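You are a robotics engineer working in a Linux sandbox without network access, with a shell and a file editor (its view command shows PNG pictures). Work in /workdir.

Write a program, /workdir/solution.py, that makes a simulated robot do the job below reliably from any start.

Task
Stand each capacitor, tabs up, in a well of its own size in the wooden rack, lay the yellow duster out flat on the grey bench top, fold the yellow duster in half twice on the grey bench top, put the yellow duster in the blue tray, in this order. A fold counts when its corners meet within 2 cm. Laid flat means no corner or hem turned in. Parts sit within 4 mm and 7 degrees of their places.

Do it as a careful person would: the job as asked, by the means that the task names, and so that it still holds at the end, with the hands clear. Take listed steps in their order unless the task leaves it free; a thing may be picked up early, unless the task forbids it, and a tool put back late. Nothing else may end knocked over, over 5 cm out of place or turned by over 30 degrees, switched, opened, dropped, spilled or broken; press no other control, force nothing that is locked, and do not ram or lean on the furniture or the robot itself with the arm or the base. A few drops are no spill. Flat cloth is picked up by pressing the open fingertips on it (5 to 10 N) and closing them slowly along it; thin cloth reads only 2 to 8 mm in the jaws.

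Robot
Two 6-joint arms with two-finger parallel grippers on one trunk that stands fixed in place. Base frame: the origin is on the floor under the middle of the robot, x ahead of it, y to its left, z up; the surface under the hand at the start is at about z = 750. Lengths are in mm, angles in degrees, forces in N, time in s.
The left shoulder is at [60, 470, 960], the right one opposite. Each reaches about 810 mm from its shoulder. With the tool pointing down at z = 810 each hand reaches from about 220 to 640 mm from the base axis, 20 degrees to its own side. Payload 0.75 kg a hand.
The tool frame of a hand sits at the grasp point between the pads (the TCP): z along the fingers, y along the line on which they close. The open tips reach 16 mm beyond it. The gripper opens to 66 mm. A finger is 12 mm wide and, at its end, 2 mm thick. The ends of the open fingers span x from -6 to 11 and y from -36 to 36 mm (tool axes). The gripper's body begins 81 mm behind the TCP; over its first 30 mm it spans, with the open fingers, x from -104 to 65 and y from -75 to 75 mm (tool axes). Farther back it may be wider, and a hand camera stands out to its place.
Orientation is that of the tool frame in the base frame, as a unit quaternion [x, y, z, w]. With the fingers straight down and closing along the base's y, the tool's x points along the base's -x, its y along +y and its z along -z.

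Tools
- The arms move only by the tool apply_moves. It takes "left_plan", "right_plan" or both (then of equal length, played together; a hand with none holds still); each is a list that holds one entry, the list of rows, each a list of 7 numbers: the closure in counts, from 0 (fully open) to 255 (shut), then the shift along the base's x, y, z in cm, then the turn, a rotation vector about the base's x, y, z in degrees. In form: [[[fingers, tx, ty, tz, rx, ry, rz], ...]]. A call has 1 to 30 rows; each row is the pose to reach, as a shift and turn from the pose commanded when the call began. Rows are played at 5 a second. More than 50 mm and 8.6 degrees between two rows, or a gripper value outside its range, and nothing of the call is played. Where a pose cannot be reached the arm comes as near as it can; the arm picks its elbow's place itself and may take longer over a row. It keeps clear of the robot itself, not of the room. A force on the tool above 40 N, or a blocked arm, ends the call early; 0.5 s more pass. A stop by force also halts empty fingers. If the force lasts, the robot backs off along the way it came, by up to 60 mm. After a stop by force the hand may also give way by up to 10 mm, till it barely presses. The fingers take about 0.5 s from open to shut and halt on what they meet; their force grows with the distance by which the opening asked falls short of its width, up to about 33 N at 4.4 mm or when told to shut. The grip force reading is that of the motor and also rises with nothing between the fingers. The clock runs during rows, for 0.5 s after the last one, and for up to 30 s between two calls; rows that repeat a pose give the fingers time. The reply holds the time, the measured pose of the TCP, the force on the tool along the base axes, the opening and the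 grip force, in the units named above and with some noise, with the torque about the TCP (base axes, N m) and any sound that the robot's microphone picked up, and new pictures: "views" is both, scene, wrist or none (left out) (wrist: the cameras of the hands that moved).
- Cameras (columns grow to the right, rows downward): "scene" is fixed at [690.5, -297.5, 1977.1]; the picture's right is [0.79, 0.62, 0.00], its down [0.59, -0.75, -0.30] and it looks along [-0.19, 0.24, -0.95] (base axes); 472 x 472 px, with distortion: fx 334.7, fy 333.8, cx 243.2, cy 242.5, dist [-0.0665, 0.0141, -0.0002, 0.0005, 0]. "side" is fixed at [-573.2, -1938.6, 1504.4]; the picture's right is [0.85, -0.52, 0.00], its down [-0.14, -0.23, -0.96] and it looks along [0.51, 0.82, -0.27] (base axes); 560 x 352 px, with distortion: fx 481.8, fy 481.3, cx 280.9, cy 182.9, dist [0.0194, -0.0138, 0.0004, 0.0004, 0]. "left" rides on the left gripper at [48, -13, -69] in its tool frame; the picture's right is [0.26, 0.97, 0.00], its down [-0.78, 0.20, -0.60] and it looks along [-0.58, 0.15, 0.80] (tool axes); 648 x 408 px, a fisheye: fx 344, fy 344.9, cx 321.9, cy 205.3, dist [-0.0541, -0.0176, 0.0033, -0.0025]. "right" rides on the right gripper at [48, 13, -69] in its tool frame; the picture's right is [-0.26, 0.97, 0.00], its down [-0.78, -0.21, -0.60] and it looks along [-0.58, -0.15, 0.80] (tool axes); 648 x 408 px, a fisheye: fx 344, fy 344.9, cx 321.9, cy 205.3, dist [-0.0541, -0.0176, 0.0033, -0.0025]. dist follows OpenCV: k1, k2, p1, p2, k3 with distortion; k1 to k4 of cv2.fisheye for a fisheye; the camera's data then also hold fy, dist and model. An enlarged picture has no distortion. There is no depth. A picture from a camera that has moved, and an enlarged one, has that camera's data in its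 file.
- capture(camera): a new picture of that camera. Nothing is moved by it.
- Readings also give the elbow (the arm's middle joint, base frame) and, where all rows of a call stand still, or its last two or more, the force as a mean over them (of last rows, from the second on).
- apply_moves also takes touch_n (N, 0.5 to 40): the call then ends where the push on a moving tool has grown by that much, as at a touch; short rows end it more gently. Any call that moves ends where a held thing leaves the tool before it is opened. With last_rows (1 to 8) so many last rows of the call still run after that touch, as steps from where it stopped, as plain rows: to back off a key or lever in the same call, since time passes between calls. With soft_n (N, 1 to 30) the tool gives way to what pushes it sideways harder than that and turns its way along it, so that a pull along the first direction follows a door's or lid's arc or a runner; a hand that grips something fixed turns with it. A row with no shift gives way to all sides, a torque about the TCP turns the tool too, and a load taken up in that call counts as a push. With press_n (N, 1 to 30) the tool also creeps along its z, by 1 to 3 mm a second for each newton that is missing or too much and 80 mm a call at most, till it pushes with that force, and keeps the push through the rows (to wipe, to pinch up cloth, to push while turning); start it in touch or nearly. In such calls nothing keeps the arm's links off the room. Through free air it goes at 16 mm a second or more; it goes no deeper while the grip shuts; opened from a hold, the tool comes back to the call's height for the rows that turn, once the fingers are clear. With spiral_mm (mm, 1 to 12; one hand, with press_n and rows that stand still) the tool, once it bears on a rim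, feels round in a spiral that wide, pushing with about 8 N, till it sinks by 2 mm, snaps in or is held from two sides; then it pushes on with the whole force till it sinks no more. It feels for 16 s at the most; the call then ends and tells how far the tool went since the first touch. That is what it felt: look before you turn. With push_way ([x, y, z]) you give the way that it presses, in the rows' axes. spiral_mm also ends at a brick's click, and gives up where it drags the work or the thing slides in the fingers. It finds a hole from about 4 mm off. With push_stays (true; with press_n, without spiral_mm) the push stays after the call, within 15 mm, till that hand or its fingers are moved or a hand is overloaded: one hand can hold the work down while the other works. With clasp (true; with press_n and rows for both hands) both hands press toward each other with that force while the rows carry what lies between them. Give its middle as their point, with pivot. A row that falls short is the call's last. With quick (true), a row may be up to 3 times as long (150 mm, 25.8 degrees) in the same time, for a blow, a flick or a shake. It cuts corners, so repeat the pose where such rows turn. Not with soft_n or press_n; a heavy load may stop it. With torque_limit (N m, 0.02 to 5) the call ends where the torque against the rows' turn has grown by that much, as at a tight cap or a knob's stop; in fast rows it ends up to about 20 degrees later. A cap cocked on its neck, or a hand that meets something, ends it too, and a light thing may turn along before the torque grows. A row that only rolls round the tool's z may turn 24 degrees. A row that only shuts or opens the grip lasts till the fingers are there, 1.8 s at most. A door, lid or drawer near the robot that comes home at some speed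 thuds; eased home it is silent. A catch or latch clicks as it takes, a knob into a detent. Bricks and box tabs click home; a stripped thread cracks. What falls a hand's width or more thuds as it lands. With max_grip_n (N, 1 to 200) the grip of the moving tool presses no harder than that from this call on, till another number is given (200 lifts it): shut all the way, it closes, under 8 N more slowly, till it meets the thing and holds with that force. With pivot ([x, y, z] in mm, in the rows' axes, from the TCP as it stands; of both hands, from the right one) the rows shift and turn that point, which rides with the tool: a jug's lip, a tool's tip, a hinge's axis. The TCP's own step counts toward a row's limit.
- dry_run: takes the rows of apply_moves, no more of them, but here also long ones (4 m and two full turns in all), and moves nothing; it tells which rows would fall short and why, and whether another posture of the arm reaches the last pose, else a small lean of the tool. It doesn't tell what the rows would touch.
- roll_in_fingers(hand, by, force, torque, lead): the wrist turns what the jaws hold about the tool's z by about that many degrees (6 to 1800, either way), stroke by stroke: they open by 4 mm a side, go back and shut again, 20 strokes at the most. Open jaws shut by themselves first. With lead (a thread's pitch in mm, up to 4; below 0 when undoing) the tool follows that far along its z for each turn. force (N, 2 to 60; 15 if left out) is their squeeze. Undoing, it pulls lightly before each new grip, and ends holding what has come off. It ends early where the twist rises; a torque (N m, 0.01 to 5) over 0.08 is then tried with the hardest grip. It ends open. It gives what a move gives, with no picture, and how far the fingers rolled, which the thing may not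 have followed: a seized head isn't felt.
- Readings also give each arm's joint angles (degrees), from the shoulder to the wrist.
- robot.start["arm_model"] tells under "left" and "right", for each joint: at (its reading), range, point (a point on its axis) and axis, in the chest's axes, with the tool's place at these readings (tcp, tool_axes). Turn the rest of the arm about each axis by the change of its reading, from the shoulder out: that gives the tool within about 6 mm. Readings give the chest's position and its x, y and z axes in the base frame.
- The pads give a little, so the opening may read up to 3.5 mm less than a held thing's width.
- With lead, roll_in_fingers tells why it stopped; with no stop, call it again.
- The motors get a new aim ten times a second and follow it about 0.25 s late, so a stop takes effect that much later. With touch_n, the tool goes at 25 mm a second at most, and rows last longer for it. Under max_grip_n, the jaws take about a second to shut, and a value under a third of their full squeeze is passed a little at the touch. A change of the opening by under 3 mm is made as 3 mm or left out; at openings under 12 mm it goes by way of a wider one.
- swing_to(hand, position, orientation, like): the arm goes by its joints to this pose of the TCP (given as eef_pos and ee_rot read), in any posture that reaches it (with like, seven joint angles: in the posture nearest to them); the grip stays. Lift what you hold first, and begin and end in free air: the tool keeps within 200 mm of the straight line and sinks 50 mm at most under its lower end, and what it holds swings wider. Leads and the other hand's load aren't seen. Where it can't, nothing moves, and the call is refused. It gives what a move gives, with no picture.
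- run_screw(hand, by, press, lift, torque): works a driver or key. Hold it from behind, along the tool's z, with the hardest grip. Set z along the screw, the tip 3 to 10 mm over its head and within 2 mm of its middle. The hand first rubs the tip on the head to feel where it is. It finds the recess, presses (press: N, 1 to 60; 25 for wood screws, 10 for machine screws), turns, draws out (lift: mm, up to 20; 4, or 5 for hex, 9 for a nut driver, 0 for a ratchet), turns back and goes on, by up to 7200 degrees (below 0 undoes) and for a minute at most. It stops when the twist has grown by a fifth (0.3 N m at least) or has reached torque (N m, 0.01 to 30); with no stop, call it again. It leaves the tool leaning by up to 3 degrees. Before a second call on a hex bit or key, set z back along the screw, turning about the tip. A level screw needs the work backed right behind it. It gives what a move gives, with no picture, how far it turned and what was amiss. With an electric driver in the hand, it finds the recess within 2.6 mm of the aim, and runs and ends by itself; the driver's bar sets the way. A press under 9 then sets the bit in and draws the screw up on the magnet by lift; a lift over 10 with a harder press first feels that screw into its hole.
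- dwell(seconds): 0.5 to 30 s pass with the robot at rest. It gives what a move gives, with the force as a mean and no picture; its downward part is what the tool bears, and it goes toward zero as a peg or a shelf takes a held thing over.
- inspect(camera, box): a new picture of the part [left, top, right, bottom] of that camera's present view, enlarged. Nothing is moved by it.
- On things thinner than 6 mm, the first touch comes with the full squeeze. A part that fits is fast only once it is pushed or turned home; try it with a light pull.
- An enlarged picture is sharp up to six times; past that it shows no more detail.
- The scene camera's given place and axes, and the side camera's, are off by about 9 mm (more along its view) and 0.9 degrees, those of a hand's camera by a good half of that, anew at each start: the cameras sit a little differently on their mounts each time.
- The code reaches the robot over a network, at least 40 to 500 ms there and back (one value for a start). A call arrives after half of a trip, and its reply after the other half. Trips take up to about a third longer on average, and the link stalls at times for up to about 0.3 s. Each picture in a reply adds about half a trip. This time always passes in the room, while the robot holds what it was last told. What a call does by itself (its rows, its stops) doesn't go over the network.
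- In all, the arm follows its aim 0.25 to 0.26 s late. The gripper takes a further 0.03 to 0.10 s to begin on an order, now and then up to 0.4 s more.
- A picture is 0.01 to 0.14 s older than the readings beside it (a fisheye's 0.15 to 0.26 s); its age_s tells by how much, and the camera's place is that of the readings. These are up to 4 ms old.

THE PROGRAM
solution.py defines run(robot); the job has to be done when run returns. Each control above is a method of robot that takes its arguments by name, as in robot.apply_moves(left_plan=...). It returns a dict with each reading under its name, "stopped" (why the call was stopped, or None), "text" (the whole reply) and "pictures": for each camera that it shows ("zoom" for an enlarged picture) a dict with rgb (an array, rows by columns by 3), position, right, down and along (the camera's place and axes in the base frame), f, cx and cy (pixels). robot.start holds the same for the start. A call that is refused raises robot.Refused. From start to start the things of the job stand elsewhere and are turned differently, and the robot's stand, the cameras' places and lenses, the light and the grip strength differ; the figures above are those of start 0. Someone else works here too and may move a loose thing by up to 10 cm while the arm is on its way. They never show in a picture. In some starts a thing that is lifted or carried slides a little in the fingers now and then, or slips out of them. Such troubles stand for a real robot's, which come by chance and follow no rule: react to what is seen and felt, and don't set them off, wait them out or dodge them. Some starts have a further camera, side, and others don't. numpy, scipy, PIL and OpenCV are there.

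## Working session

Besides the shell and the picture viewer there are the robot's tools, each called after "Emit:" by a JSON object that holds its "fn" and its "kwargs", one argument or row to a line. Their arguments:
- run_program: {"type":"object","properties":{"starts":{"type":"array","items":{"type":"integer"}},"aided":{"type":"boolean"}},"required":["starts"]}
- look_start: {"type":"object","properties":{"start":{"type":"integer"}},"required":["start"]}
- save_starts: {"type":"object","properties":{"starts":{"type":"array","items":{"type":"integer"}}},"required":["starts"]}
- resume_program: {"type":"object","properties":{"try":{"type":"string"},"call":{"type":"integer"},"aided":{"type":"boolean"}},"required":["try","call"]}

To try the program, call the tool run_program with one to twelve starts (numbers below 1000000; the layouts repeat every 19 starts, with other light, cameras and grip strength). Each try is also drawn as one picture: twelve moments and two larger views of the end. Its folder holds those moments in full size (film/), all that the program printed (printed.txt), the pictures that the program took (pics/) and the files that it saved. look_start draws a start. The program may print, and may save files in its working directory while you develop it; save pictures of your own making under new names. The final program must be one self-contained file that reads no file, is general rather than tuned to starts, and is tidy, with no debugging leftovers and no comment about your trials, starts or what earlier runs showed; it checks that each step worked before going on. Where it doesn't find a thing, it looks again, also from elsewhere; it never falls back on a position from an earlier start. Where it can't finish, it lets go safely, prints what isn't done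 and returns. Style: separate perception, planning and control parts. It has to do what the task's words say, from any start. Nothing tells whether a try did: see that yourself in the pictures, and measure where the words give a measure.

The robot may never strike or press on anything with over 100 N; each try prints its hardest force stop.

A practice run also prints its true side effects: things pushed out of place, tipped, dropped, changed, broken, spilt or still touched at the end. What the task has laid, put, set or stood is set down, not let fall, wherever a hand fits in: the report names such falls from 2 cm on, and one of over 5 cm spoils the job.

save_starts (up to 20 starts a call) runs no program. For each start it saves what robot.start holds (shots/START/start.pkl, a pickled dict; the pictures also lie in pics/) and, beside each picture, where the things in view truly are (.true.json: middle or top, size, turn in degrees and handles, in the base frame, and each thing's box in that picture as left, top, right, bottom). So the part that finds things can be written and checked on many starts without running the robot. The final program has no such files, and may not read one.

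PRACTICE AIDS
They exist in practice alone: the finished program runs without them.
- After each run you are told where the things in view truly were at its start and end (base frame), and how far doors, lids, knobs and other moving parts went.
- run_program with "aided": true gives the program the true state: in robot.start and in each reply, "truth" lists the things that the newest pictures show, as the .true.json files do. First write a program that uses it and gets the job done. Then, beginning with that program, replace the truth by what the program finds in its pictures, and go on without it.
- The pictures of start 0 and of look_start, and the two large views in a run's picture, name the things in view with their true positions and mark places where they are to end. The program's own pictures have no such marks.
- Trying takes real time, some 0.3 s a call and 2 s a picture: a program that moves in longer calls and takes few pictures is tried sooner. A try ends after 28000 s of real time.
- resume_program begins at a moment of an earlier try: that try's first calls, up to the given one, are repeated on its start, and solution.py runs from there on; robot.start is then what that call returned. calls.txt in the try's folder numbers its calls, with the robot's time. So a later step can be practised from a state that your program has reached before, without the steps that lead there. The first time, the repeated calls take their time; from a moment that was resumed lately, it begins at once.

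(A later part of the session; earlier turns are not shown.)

```bash
cd /workdir && cat src/g_planning.py
```

```text
# ======================================================================================================
# Planning: what is in the way, and poses that keep clear of it
# ======================================================================================================

STAND_FRONT, STAND_TOP_Z = 178.0, 832.0      # the robot's own stand


def box_surface(low, high, spacing):
    axes = [np.linspace(a, b, int((b - a) / spacing) + 2) for a, b in zip(low, high)]
    points = np.stack(np.meshgrid(*axes), -1).reshape(-1, 3)
    return points[np.any(np.isclose(points, low) | np.isclose(points, high), 1)]


def finger_points(opening):
    """Points on the two fingers, in the tool frame."""
    depth, across, face, side = (part.ravel() for part in np.meshgrid(
        [16, 8, 0, -10, -20, -32, -45, -60], np.linspace(-1, 1, 5), [0, 1], [-1, 1]))
    width, thickness = np.interp(depth, (-45, 16), (23, 7)), np.interp(depth, (-45, 16), (18, 3))
    return np.stack([2 + across * width, side * (opening / 2 + face * thickness), depth], 1)


HAND_BODY = np.vstack([box_surface(low, high, 18) for low, high in (
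    ((-26, -76, -110), (26, 76, -64)), ((28, -34, -100), (68, 34, -55)),
    ((-116, -25, -140), (-60, 25, -84)), ((-42, -42, -225), (42, 42, -110)))])


def hand_points(opening):
    return np.vstack([finger_points(opening), HAND_BODY])


def distance_to_block(points, top, size):
    """From a block that stands on the bench; `top` is the pose of the middle of its upper face."""
    local = carry(inverse(top), points)
    return outside(np.c_[np.abs(local[:, :2]) - size[:2] / 2, local[:, 2]])


@dataclass
class Room:
    """What is known of the things on the bench."""
    bench: np.ndarray = None
    card: np.ndarray = None
    tray: np.ndarray = None
    rack: np.ndarray = None
    capacitors: list = field(default_factory=list)

    @property
    def wall(self):
        return self.bench[1, 3] + BENCH_SIZE[1] / 2 + WALL_GAP

    def well_floor(self, well):
        return carry(self.rack, WELLS[well][1]) - WELL_DEPTH * UP

    def free_wells(self, kind):
        taken = [each.well for each in self.capacitors]
        return [well for well, (size, _) in enumerate(WELLS) if size == kind and well not in taken]

    def loose_capacitors(self):
        return [each for each in self.capacitors if each.well is None]

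    def place_rack(self, pose):
        self.rack = pose
        for each in self.capacitors:
            if each.well is not None:
                each.pose = make_pose(self.well_floor(each.well))

    def open_bench(self, points):
        """Which points lie on the bench, but not under the rack or the card."""
        return (within(carry(inverse(self.bench), points), BENCH_SIZE, 5) & (self.furniture_gaps(points) > WALL_GAP - 5)
                & ~within(carry(inverse(self.rack), points), RACK_SIZE, 5))

    def furniture_gaps(self, points):
        """Each point's distance from the wall, the robot's stand and the instruction card."""
        gaps = np.minimum(self.wall - points[:, 1], outside(np.c_[points[:, 0] - STAND_FRONT, points[:, 2] - STAND_TOP_Z]))
        if self.card is not None:
            local = carry(inverse(self.card), points)
            front = local @ unit((-CARD_SIZE[2], 0, CARD_RIDGE))
            gaps = np.minimum(gaps, outside(np.c_[front, np.abs(local[:, 1]) - CARD_SIZE[1] / 2]))
        return gaps

    def thing_gaps(self, points, spared=()):
        """Each point's distance from the rack, the tray and the capacitors, but for those `spared`."""
        gaps = [distance_to_block(points, getattr(self, name), size)
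                for name, size in (('rack', RACK_SIZE), ('tray', TRAY_SIZE))
                if getattr(self, name) is not None and not any(name is other for other in spared)]
        gaps += [each.distances(points) for each in self.capacitors if not any(each is other for other in spared)]
        return np.min(gaps + [np.full(len(points), np.inf)], 0)

    def clearance(self, pose, opening=FULL_OPENING, spared=()):
        """How near a hand comes to anything; the furniture's place is less sure, so it counts as nearer."""
        points = carry(pose, hand_points(opening))
        return min(self.furniture_gaps(points).min() - 8, self.thing_gaps(points, spared).min(),
                   carry(pose, HAND_BODY)[:, 2].min() - BENCH_Z)


def ease_of(model, pose):
    """How many degrees the arm is from a limit, from full stretch or from a straight wrist at this pose."""
    joints = model.joints_for(pose)
    if joints is None:
        return -1.0
    return float(np.degrees(min(model.chain.margin(joints), joints[2] - np.radians(12), joints[4] - np.radians(6))))


def viewing_pose(model, target, axes, distance, ahead=14.0):
    """The pose from which the hand's camera sees `target` so many degrees ahead of the fingers' direction."""
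    way = np.array([-np.sin(np.radians(ahead)), 0.0, np.cos(np.radians(ahead))])
    return make_pose(target - axes @ (model.seat[:3, 3] * (1, 0, 1) + distance * way), axes)


# Yaw, lean, roll, the camera's distance, and how far ahead of the fingers the rack appears.
SURVEY_STAGES = (
    ('left', ((-25, -3, 0, 420, 42), (0, -5, 0, 420, 42), (30, -3, 0, 420, 42), (65, 10, 0, 390, 38))),
    ('left', ((35, 25, 10, 290, 14), (30, 5, -22, 270, 14), (0, 3, 0, 270, 14), (-30, 5, 18, 270, 14), (-15, 28, 0, 290, 14),
              (5, 12, 0, 290, 30))),
    ('right', ((65, 25, 0, 470, 30), (85, 10, 0, 480, 42), (45, 22, 22, 480, 36), (70, 32, -20, 560, 34),
               (100, 22, 15, 600, 44), (60, 18, 25, 640, 48), (80, 38, 0, 600, 28), (78, 12, -12, 700, 52))))
SURVEY_FLOOR_Z = 895.0


def survey_poses(room, model, ways):
    """Varied poses from which a hand's camera sees the rack."""
    poses = []
    for yaw, lean, roll, distance, ahead in ways:
        for more in itertools.product((0, 40, 80, 120), (0, 10, 20), (0, 20)):
            pose = viewing_pose(model, room.rack[:3, 3], tool_axes(yaw + more[2], lean + more[1], roll), distance + more[0], ahead)
            pose = lifted(pose, max(0.0, SURVEY_FLOOR_Z - pose[2, 3]))
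            if ease_of(model, pose) > 8 and room.clearance(pose) > 30:
                poses.append(pose)
                break
    return poses


def resting_pose(side):
    return make_pose((260, 500, 1040) if side == 'left' else (280, -440, 1020), tool_axes())


def arm_solids(model, joints):
    """Point sets whose hulls hold the arm."""
    _, _, (_, shoulder, elbow, _, wrist, _) = model.chain.forward(joints)
    ball = 42 * unit(box_surface((-1, -1, -1), (1, 1, 1), 1.5))
    tool = model.tool(joints)
    return [np.vstack([shoulder + ball, elbow + ball]), np.vstack([elbow + ball, wrist + ball]),
            carry(tool, HAND_BODY), carry(tool, finger_points(FULL_OPENING))]


def hidden_by_fingers(view, tool, opening):
    """Mask of what the hand's own fingers, and the lens's rim, hide in its camera's picture."""
    pixels = np.stack(np.meshgrid(*map(np.arange, view.size)), -1)
    hidden = np.linalg.norm(pixels - view.centre, axis=-1) > (318 if view.model == 'fisheye' else np.inf)
    for side in (-1, 1):
        outline_of_finger = [(x, side * (opening / 2 + y), z) for z, xs, ys in ((17.5, (-5, 9), (-0.5, 4)), (-50, (-23, 27), (4, 34)))
                             for x in xs for y in ys]
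        hidden |= view.covered_by(carry(tool, outline_of_finger))
    return hidden


GRIP_DEPTH = 14.0                            # of the pads, below a capacitor's lid
GRIP_ROOM, RELEASE_ROOM = 14.0, 8.0          # by how much the fingers open wider than a capacitor


def upright_hold(kind, lean):
    """The pose in the tool frame of an upright capacitor that is taken with this lean."""
    axes = tool_axes(0, lean)
    return inverse(make_pose((kind.height - GRIP_DEPTH) * UP - axes @ PAD, axes))


def hand_for(held, foot, yaw):
    """The hand's pose that stands a held capacitor on `foot`."""
    return level_pose(*foot, np.radians(yaw)) @ inverse(held)


def best_yaw(room, model, capacitor, held, foot, room_to_open):
    """The merit and the yaw of the best way to come down on `foot` with this hold; the yaw is None if there is no way."""
    best, opening = (-np.inf, None), 2 * capacitor.kind.radius + room_to_open
    natural = np.degrees(bearing(foot - model.chain.shoulder)) / 2
    for yaw in sorted(np.arange(-120.0, 121.0, 10.0), key=lambda yaw: abs(yaw - natural)):
        pose, detour = hand_for(held, foot, yaw), 0.06 * abs(yaw - natural)
        if 9.0 - detour <= best[0]:
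            break
        gap = min(room.clearance(lifted(pose, height), opening, (capacitor,)) for height in (0, 20, 45))
        if gap > 1.5:
            ease = min(ease_of(model, lifted(pose, height)) for height in (-5, 110))
            merit = min(gap, 9.0) - detour - 0.3 * max(0.0, 20 - ease)
            if ease > 4 and merit > best[0]:
                best = (merit, yaw)
    return best


def plan_transfer(room, model, capacitor, well):
    """Merit, lean and yaw for taking a capacitor such that it can be stood in this well; None if there is no way."""
    plans = []
    for lean in (0.0, 10.0, 20.0, 28.0, 36.0):
        held = upright_hold(capacitor.kind, lean)
        first, yaw = best_yaw(room, model, capacitor, held, capacitor.foot, GRIP_ROOM)
        second, _ = best_yaw(room, model, capacitor, held, room.well_floor(well), RELEASE_ROOM)
        if np.isfinite(first + second):
            plans.append((first + second - 0.1 * lean, lean, yaw))
            if plans[-1][0] > 14:
                break
    return max(plans, default=None)


def next_transfer(room, model):
    """The capacitor to take next, its well, and the lean and yaw of the grip; those near the rack go first."""
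    best = None
    for capacitor in sorted(room.loose_capacitors(), key=lambda each: flat_distance(each.foot, room.rack[:3, 3])):
        for well in room.free_wells(capacitor.kind):
            plan = plan_transfer(room, model, capacitor, well) if capacitor.upright else None
            if plan is not None:
                if best is None or plan[0] > best[0]:
                    best = (plan[0], capacitor, well, *plan[1:])
                break
        if best is not None and best[0] > 11:
            break
    return None if best is None else best[1:]


def free_spots(room, capacitor, near):
    """Places on the bench where a capacitor can stand with room round it, the nearest first."""
    front = room.bench[0, 3] - BENCH_SIZE[0] / 2
    spots = at_height(np.array(list(itertools.product(np.arange(front + 45, 560, 20), np.arange(280, room.wall - 90, 20)))), BENCH_Z)
    spots = spots[np.minimum(room.thing_gaps(spots + 20 * UP, (capacitor,)), room.furniture_gaps(spots)) > capacitor.kind.radius + 25]
    return spots[np.argsort(flat_distance(spots, near))]


def scouting_poses(room, model, shift):
    """Poses from which the left hand's camera sees its half of the bench, and the rack from several sides."""
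    poses, front = [], room.bench[0, 3] - BENCH_SIZE[0] / 2
    places = [((front + 25, room.wall - back), 0, -10) for back in (490, 330, 170)]
    places += [(room.rack[:2, 3] + offset, yaw, 0) for offset, yaw in (((-60, 90), -10), ((20, -10), 0), ((-70, -110), 15))]
    for place, yaw, lean in places:
        for back, more in ((0, 0), (40, 5), (80, 10), (120, 20), (170, 30)):
            x, y = np.asarray(place) + shift[:2] - (back, 0)
            pose = make_pose((max(x, 250), min(y, room.wall - 130), 985.0), tool_axes(yaw, lean + more))
            if ease_of(model, pose) > 8 and room.clearance(pose) > 25:
                poses.append(pose)
                break
    return poses


def least_gap(room, start, end, points, spared):
    """How near these points of the tool frame come to anything on the straight way between two poses."""
    count = int(np.linalg.norm(end[:3, 3] - start[:3, 3]) / 15) + 5
    swept = np.vstack([carry(blend(start, end, share), points) for share in np.linspace(0, 1, count)])
    return min(room.thing_gaps(swept, spared).min(), room.furniture_gaps(swept).min() + 6)


def route_over(room, start, end, points, spared=(), floor=0.0):
    """Poses that lead up from `start`, across as low as is safe but not under `floor`, and down to `end`."""
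    for height in max(min(start[2, 3], end[2, 3]), floor) + np.arange(0.0, 200.0, 12.0):
        first, second = (lifted(pose, max(0.0, height - pose[2, 3])) for pose in (start, end))
        if least_gap(room, first, second, points, spared) > 14:
            break
    return [first, second, end]
```

```bash
cd /workdir && cat src/k_racking.py; cat an41.py; sed -n 235,303p src/c_perception.py
```

```text
# ======================================================================================================
# The job: the capacitors
# ======================================================================================================

TRAVEL_Z = 875.0                             # an empty hand at this height passes over everything that stands


def travel(rig, room, arm, pose):
    """Takes an empty hand to a pose, over the things on the bench."""
    rig.go(arm, *route_over(room, arm.pose, pose, hand_points(FULL_OPENING), floor=TRAVEL_Z))


def track_rack(room, view, hidden):
    """Corrects the rack's pose from a picture; tells whether that shows it about where it was."""
    sighting = fit_rack(view, room.rack, level=True, hidden=hidden | hidden_by_capacitors(room, view))
    if sighting is None or not sighting.sure:
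        return False
    change = pose_change(inverse(room.rack) @ sighting.pose)[[0, 1, 5]]
    x, y, yaw = np.linalg.solve(sighting.information + np.diag([4.0, 4.0, 20.0]), sighting.information @ change)
    room.place_rack(room.rack @ level_pose(x, y, 0, np.radians(yaw)))
    return True


def list_capacitors(room, views, masks):
    """Replaces what is known of the capacitors by what these views show."""
    middle = level_pose(room.bench[0, 3] - 100, room.wall - 330, BENCH_Z, 0)
    found = find_standing(views, masks, middle, (500, 660))
    seated = find_standing(views, masks, lifted(room.rack, -WELL_DEPTH), RACK_SIZE + 30)
    room.capacitors = []
    for well, (kind, _) in enumerate(WELLS):
        if any(each.kind == kind and flat_distance(each.foot, room.well_floor(well)) < 5 for _, each in seated):
            room.capacitors.append(Capacitor(kind, make_pose(room.well_floor(well)), well))
    for _, each in found:
        if room.open_bench(each.foot[None])[0] and sum(other.kind == each.kind for other in room.capacitors) < 2:
            room.capacitors.append(each)


def scout(rig, room, turn_number):
    """Looks for the rack and all capacitors anew; each turn looks from somewhat other places."""
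    arm, pictures = rig.left, []
    arm.closure = 0.0
    for pose in scouting_poses(room, arm.model, 35 * min(turn_number, 1) * heading(2.4 * turn_number)):
        travel(rig, room, arm, pose)
        pictures.append(hand_view(rig, arm))
    if not any([track_rack(room, view, hidden) for view, hidden in pictures[::-1]][:3]):
        rig.go(arm, resting_pose('left'))
        rack_from_above(rig, room)
    list_capacitors(room, *zip(*pictures))


def sight_standing(rig, arm, capacitor):
    """Looks at a capacitor from just above it; gives its foot, or None if it isn't there."""
    view, hidden = hand_view(rig, arm)
    found = find_standing([view], [hidden], make_pose(capacitor.foot), (110, 110), (capacitor.kind,), step=1.0)
    near = [each for score, each in found if score > 0.3 and flat_distance(each.foot, capacitor.foot) < 8]
    return fit_standing(view, near[0], hidden) if near else None


def holds(arm, kind):
    return -4.5 < arm.opening - 2 * kind.radius < 2.5 and arm.grip_force > 8


def take_capacitor(rig, room, capacitor, lean, yaw):
    """Grips an upright capacitor; gives the hold."""
    arm, kind = rig.left, capacitor.kind
    held = upright_hold(kind, lean)
    arm.closure = closure_for(2 * kind.radius + GRIP_ROOM)
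    travel(rig, room, arm, lifted(hand_for(held, capacitor.foot, yaw), 48))
    foot = sight_standing(rig, arm, capacitor)
    if foot is None:
        raise Trouble(f'the {kind.name} capacitor is not where it was')
    capacitor.pose = make_pose(foot)
    grip = hand_for(held, foot, yaw)
    rig.go(arm, lifted(grip, 30), grip, speed=80)
    rig.settle(arm, grip, tolerance=2.0, tries=2)
    rig.grip({arm: 0.0}, rows=4)
    if not holds(arm, kind):
        raise Trouble(f'the fingers missed the {kind.name} capacitor')
    arm.friction.expect_new_load()
    view, hidden = hand_view(rig, arm)
    held = shifted(held, (inverse(arm.pose) @ make_pose(foot) - held)[:3, 3] * (1, 0, 1))
    return Hold(kind, held, view.placed(arm.model.seat), hidden)


def carry_capacitor(rig, room, capacitor, hold, foot, yaw):
    """Carries a capacitor till its foot is there, and looks; tells if it has stayed fast, and if the rack is in its place."""
    arm = rig.left
    points = np.vstack([hand_points(arm.opening), Capacitor(hold.kind, hold.pose).hull(4)])
    rig.go(arm, *route_over(room, arm.pose, hand_for(hold.pose, foot, yaw), points, (capacitor,)), speed=120)
    view, hidden = hand_view(rig, arm)
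    if not holds(arm, hold.kind):
        raise Trouble(f'the {hold.kind.name} capacitor has slipped out')
    slide = hold.update(view.placed(arm.model.seat))
    capacitor.pose = arm.pose @ hold.pose
    return slide < 2, track_rack(room, view, hidden)


def let_go(rig, capacitor):
    arm = rig.left
    rig.grip({arm: 2 * capacitor.kind.radius + RELEASE_ROOM}, rows=2)
    arm.friction.expect_new_load()
    rig.go(arm, lifted(arm.pose, 50), speed=100, free=False)


def stand_in_well(rig, room, capacitor, hold, well):
    """Lowers a held capacitor into a well; if it meets the rim, it is lifted and aimed anew."""
    arm, misses, rack_sought = rig.left, 0, False
    for _ in range(12):
        _, yaw = best_yaw(room, arm.model, capacitor, hold.pose, room.well_floor(well), RELEASE_ROOM)
        if yaw is None:
            raise Trouble(f'there is no way into the {hold.kind.name} well')

        def over_rim(height):
            aside = (misses > 1) * 1.5 * heading(2.4 * misses)
            return hand_for(hold.pose, room.well_floor(well) + aside + (WELL_DEPTH + height) * UP, yaw)

        fast, rack_seen = carry_capacitor(rig, room, capacitor, hold, room.well_floor(well) + (WELL_DEPTH + 20) * UP, yaw)
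        if not rack_seen and not rack_sought:
            carry_capacitor(rig, room, capacitor, hold, np.array([300.0, room.wall - 200, TRAVEL_Z]), yaw)
            rack_from_above(rig, room)
            rack_sought = True
        elif fast:
            rig.go(arm, over_rim(4), speed=50)
            rig.settle(arm, over_rim(4), tolerance=1.3, tries=3)
            rig.go(arm, over_rim(-7), speed=20, free=False)
            if (arm.pose @ hold.pose)[2, 3] < RACK_TOP_Z - 3.5:
                rig.go(arm, over_rim(-WELL_DEPTH - 1.5), speed=30, free=False)
                if (arm.pose @ hold.pose)[2, 3] < RACK_TOP_Z - WELL_DEPTH + 5:
                    capacitor.well, capacitor.pose = well, make_pose(room.well_floor(well))
                    return let_go(rig, capacitor)
            rig.go(arm, over_rim(20), speed=50, free=False)
            misses, rack_sought = misses + 1, False
    raise Trouble(f'the {hold.kind.name} capacitor does not go into its well')


def set_capacitor_down(rig, room, capacitor, hold):
    """Stands a held capacitor on the nearest free part of the bench."""
    arm = rig.left
    for foot in free_spots(room, capacitor, arm.position):
        _, yaw = best_yaw(room, arm.model, capacitor, hold.pose, foot, RELEASE_ROOM)
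        if yaw is not None:
            carry_capacitor(rig, room, capacitor, hold, foot + 20 * UP, yaw)
            rig.go(arm, hand_for(hold.pose, foot + 6 * UP, yaw), speed=50)
            rig.go(arm, hand_for(hold.pose, foot - 1.5 * UP, yaw), speed=20, free=False)
            capacitor.pose = make_pose(foot)
            return let_go(rig, capacitor)


def back_off(rig, arm):
    """Takes an empty hand straight up, clear of the things on the bench."""
    rig.grip({arm: min(FULL_OPENING, arm.opening + RELEASE_ROOM)})
    rig.go(arm, lifted(arm.pose, max(0.0, TRAVEL_Z - arm.position[2])), speed=80, free=False)


def move_capacitor(rig, room, capacitor, well, lean, yaw):
    """Takes one capacitor to its well; if that fails, the hand ends empty and clear, and the trouble is passed on."""
    arm, hold = rig.left, None
    try:
        hold = take_capacitor(rig, room, capacitor, lean, yaw)
        stand_in_well(rig, room, capacitor, hold, well)
    except Trouble:
        if hold is not None and holds(arm, hold.kind):
            set_capacitor_down(rig, room, capacitor, hold)
        back_off(rig, arm)
        raise


def rack_capacitors(rig, room, views):
    """Stands all capacitors in their wells, and sees that they are there."""
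    arm = rig.left
    list_capacitors(room, views, [hidden_by_fingers(view, view.pose @ inverse(arm.model.seat), FULL_OPENING) for view in views])
    if len(room.capacitors) < len(WELLS):
        scout(rig, room, 0)
    for turn_number in range(8):
        try:
            while (transfer := next_transfer(room, arm.model)) is not None:
                move_capacitor(rig, room, *transfer)
        except Trouble as trouble:
            print(f'Looking again: {trouble}.')
        scout(rig, room, turn_number)
        if not any(room.free_wells(kind) for kind in KINDS):
            return
    raise Trouble('not all capacitors are in their wells')
# dry run of the spreading plans with a fake robot that follows perfectly
from off import *
import lib
rig,E=load_state(None,'runs/012_start13/racked.pkl'); L,R=rig.arms
rooms=load('rooms.pkl')
class Fake(Rig):
    def know_command(s,a): pass
    def move(s,routes,speed=160,spin=36,free=True):
        arms=list(routes); timed=timed_rows([[a.pose]+list(routes[a]) for a in arms],speed,spin)
        tr=[a.joints_along(p) for a,p in zip(arms,timed)]
        s.t+=len(timed[0])*.2+.9
        for k in range(len(timed[0])):
            for a,t in zip(arms,tr): a.joints=t[k]
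            for a in arms:
                c=s.room.clearance(a.pose,a.opening if a.closure<250 else 5)
                if c<s.worst[0]: s.worst=(round(c),s.tag,a.side,a.tip.round())
                pit=np.degrees(a.joints[4])
                if pit<s.pitch[0]: s.pitch=(round(pit),s.tag,a.side)
            g=hands_gap(L.pose,R.pose)
            if g<s.gap[0]: s.gap=(round(g),s.tag)
    def press(s,routes,f,openings=None):
        for a in routes:
            a.joints=a.joints_along(routes[a])[-1]
            if openings is not None: a.closure=closure_for(openings[-1]); a.opening=max(2,openings[-1])
        s.t+=2; return {'stopped':None}
    def grip(s,o,rows=1):
        for a in o: a.closure=closure_for(o[a]); a.opening=max(2,o[a])
rig.__class__=Fake
lib.hand_view=lambda rig,a:(None,None)
def dry(s,room,holder,pleated=True,apex='near'):
    rig.room=room; rig.worst=(99,); rig.gap=(999,); rig.pitch=(99,); rig.t=0
    for a in rig.arms: a.joints=a.model.joints_for(resting_pose(a.side))
    near,mid=lane(room); dx=room.bench[0,3]-600
    def tag(t): rig.tag=t
    tag('first')
    c=Corner(np.array([400+dx,162,751.5]),np.array([[-1.,0,0],[0,-1,0]]),1,0)
    t=outward_touch(room,rig.arms,c,0 if holder is R else 1,36.); assert t.arm is holder
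    go_empty(rig,{t.arm:t.hover()}); pinch_up(rig,[t],7); tag('hang'); hang_up(rig,room,holder); tag('low')
    lib.lowest_tip=lambda p,h:h+(-30,60,-462)
    take_lowest_corner(rig,room,holder)
    if not pleated:
        tag('swap'); hold_level(rig,room,holder,near+140,1100.,(-55,55)); rig.grip({holder:66}); rig.go(holder,shifted(holder.pose,(0,120*holder.sign,30))); holder=rig.other(holder)
        tag('hang2'); hang_up(rig,room,holder); take_lowest_corner(rig,room,holder)
    tag('diag')
    class FP:
        points=Grid(level_pose(near+170,mid,751.5,0),DUSTER_SIZE,4).points.reshape(-1,3)
        def corners(s):
            k=holder if apex=='near' else rig.other(holder); p=at_height(k.tip+(205,-k.sign*125,0),751.5); a=unit(at_height(k.tip-p,0))
            return [Corner(p,np.array([a,square_to(a,np.array([0,-k.sign,0.]))]),1,0)]
    lib.look_at_duster=lambda *a:FP()
    t,_=lay_from_diagonal(rig,room,holder,pleated); info=(t.arm.side,t.point.round(),round(t.yaw),t.lean)
    tag('apex'); release(rig,t.arm); go_empty(rig,{t.arm:t.hover()}); pinch_up(rig,[t],7)
    w=np.linalg.norm(L.tip-R.tip); tag('raise'); raise_edge(rig,room,w); tag('lay')
    (lay_away if pleated and t.arm is not holder else lay_toward)(rig,room,w); tag('back'); stand_back(rig)
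    return info,round(w),rig.worst,rig.gap,rig.pitch,round(rig.t)
if __name__=='__main__':
  for s,args in [(s,(R,)) for s in (13,1,5,11,14,15,16)]+[(s,a) for s in (1,11) for a in ((L,),(R,True,'far'),(R,False),(L,False,'far'))]:
    try: print(s,args[0].side,args[1:],*dry(s,rooms[s],*args))
    except Trouble as e: print(s,args[0].side,args[1:],'TROUBLE',rig.tag,e)
    weights = np.where(within(grid.local, TRAY_SIZE), 1.0, -1.0)
    evidence = 2 * ramp(blueness(view.rgb), 0.12, 0.25) - 1
    score, pose = best_match(view, evidence, (grid, weights), guess, span, np.radians(np.arange(-turns, turns + 1, 4)))
    if score < 0.15:
        return None
    points, tangents, outwards = outline(box_corners(TRAY_SIZE), 6, 25)
    for reach in (12, 6, 3):
        world, axes = carry(pose, points), pose[:3, :3].T
        edges = snap_to_edges(view, world, tangents @ axes, outwards @ axes, reach,
                              lambda inner, outer: blueness(inner) - blueness(outer), 0.08)
        if edges.found.sum() < 30:
            return None
        # A wall that faces the camera hides the rim's outer edge, and ends at its own foot.
        facing = np.sum(outwards @ axes * (view.position - world), 1) > 0
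        seen = points - np.outer(facing, TRAY_SIZE[2] * UP)
        fit = least_squares(lambda x: np.r_[edges.misses(view, carry(pose @ level_pose(x[0], x[1], 0, x[2] / 100),
                                                                      seen + x[3] * outwards)), 0.5 * x[3], 0.01 * x],
                            np.zeros(4), loss='cauchy', f_scale=0.7)
        pose = pose @ level_pose(fit.x[0], fit.x[1], 0, fit.x[2] / 100)
    return pose


def find_card(view, bench):
    """The pose of the middle of the instruction card's front foot, or None."""
    level = view.rgb.mean(-1)
    paper = ramp(level, 145, 180) * ramp(-np.ptp(view.rgb, axis=-1) / (level + 1), -0.25, -0.17)
    grey = bench_grey(smooth(view.rgb, 0.7))
    across, up = np.array([0, CARD_SIZE[1] / 2, 0]), np.array([CARD_RIDGE, 0, CARD_SIZE[2]])
    u, w = np.linspace(-0.97, 0.97, 28)[:, None], np.linspace(0.03, 0.5, 8)[:, None]
    inner = np.vstack([u * across + 0.015 * up, 0.975 * across + w * up, -0.975 * across + w * up])
    outer = np.vstack([u * across - (10, 0, 0), 1.05 * across + w * up, -1.05 * across + w * up])

    def seen(poses, points, image):
        x, y, yaw = poses.T[:, :, None]
        return view.sample(np.stack([x + np.cos(yaw) * points[:, 0] - np.sin(yaw) * points[:, 1],
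                                     y + np.sin(yaw) * points[:, 0] + np.cos(yaw) * points[:, 1],
                                     BENCH_Z + points[:, 2] + 0 * x], -1), image)

    best = np.r_[bench[:2, 3] + (100, 150), 0.0]
    for spans, steps in (((200, 300, 0.6), (5, 20, 0.04)), ((10, 40, 0.04), (2, 3, 0.01))):
        tries = best + np.array(list(itertools.product(*(np.arange(-a, a + b / 2, b) for a, b in zip(spans, steps)))))
        scores = np.concatenate([(seen(part, inner, paper) * seen(part, outer, grey)).mean(1)
                                 for part in np.array_split(tries, 8)])
        best = tries[scores.argmax()]
    return level_pose(best[0], best[1], BENCH_Z, best[2]) if scores.max() > 0.25 else None


def find_fingertips(views):
    """The pixels of the open fingers' two foremost corners; `views` are in the tool frame, before changing backgrounds."""
    view = views[0]
    brightest = np.max([smooth(each.rgb.max(-1), 0.6) for each in views], 0)
    fine = cv2.resize(brightest, None, fx=4, fy=4, interpolation=cv2.INTER_LINEAR)
    dark = cv2.morphologyEx((fine < FINGER_LEVEL).astype(np.uint8), cv2.MORPH_OPEN, np.ones((3, 3)))
    _, parts = cv2.connectedComponents(dark)
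    tips = []
    for side in (-1, 1):
        corner = FINGER_CORNER * (1, side, 1)
        root = np.round(4 * view.project(corner + (0, 12 * side, -22))).astype(int)
        near = parts[max(root[1] - 100, 0):root[1] + 100, max(root[0] - 100, 0):root[0] + 100]
        if not near.any():
            return None
        pixels = (np.argwhere(parts == np.bincount(near[near > 0]).argmax())[:, ::-1] - 1.5) / 4
        pixels = pixels[np.linalg.norm(pixels - view.project(corner), axis=1) < 70]
        if len(pixels) == 0:
            return None
        forward = unit(view.project(corner + (1, -0.8 * side, 1)) - view.project(corner))
        tips.append(pixels[np.argsort(pixels @ forward)[-8:]].mean(0))
    return np.array(tips)
```

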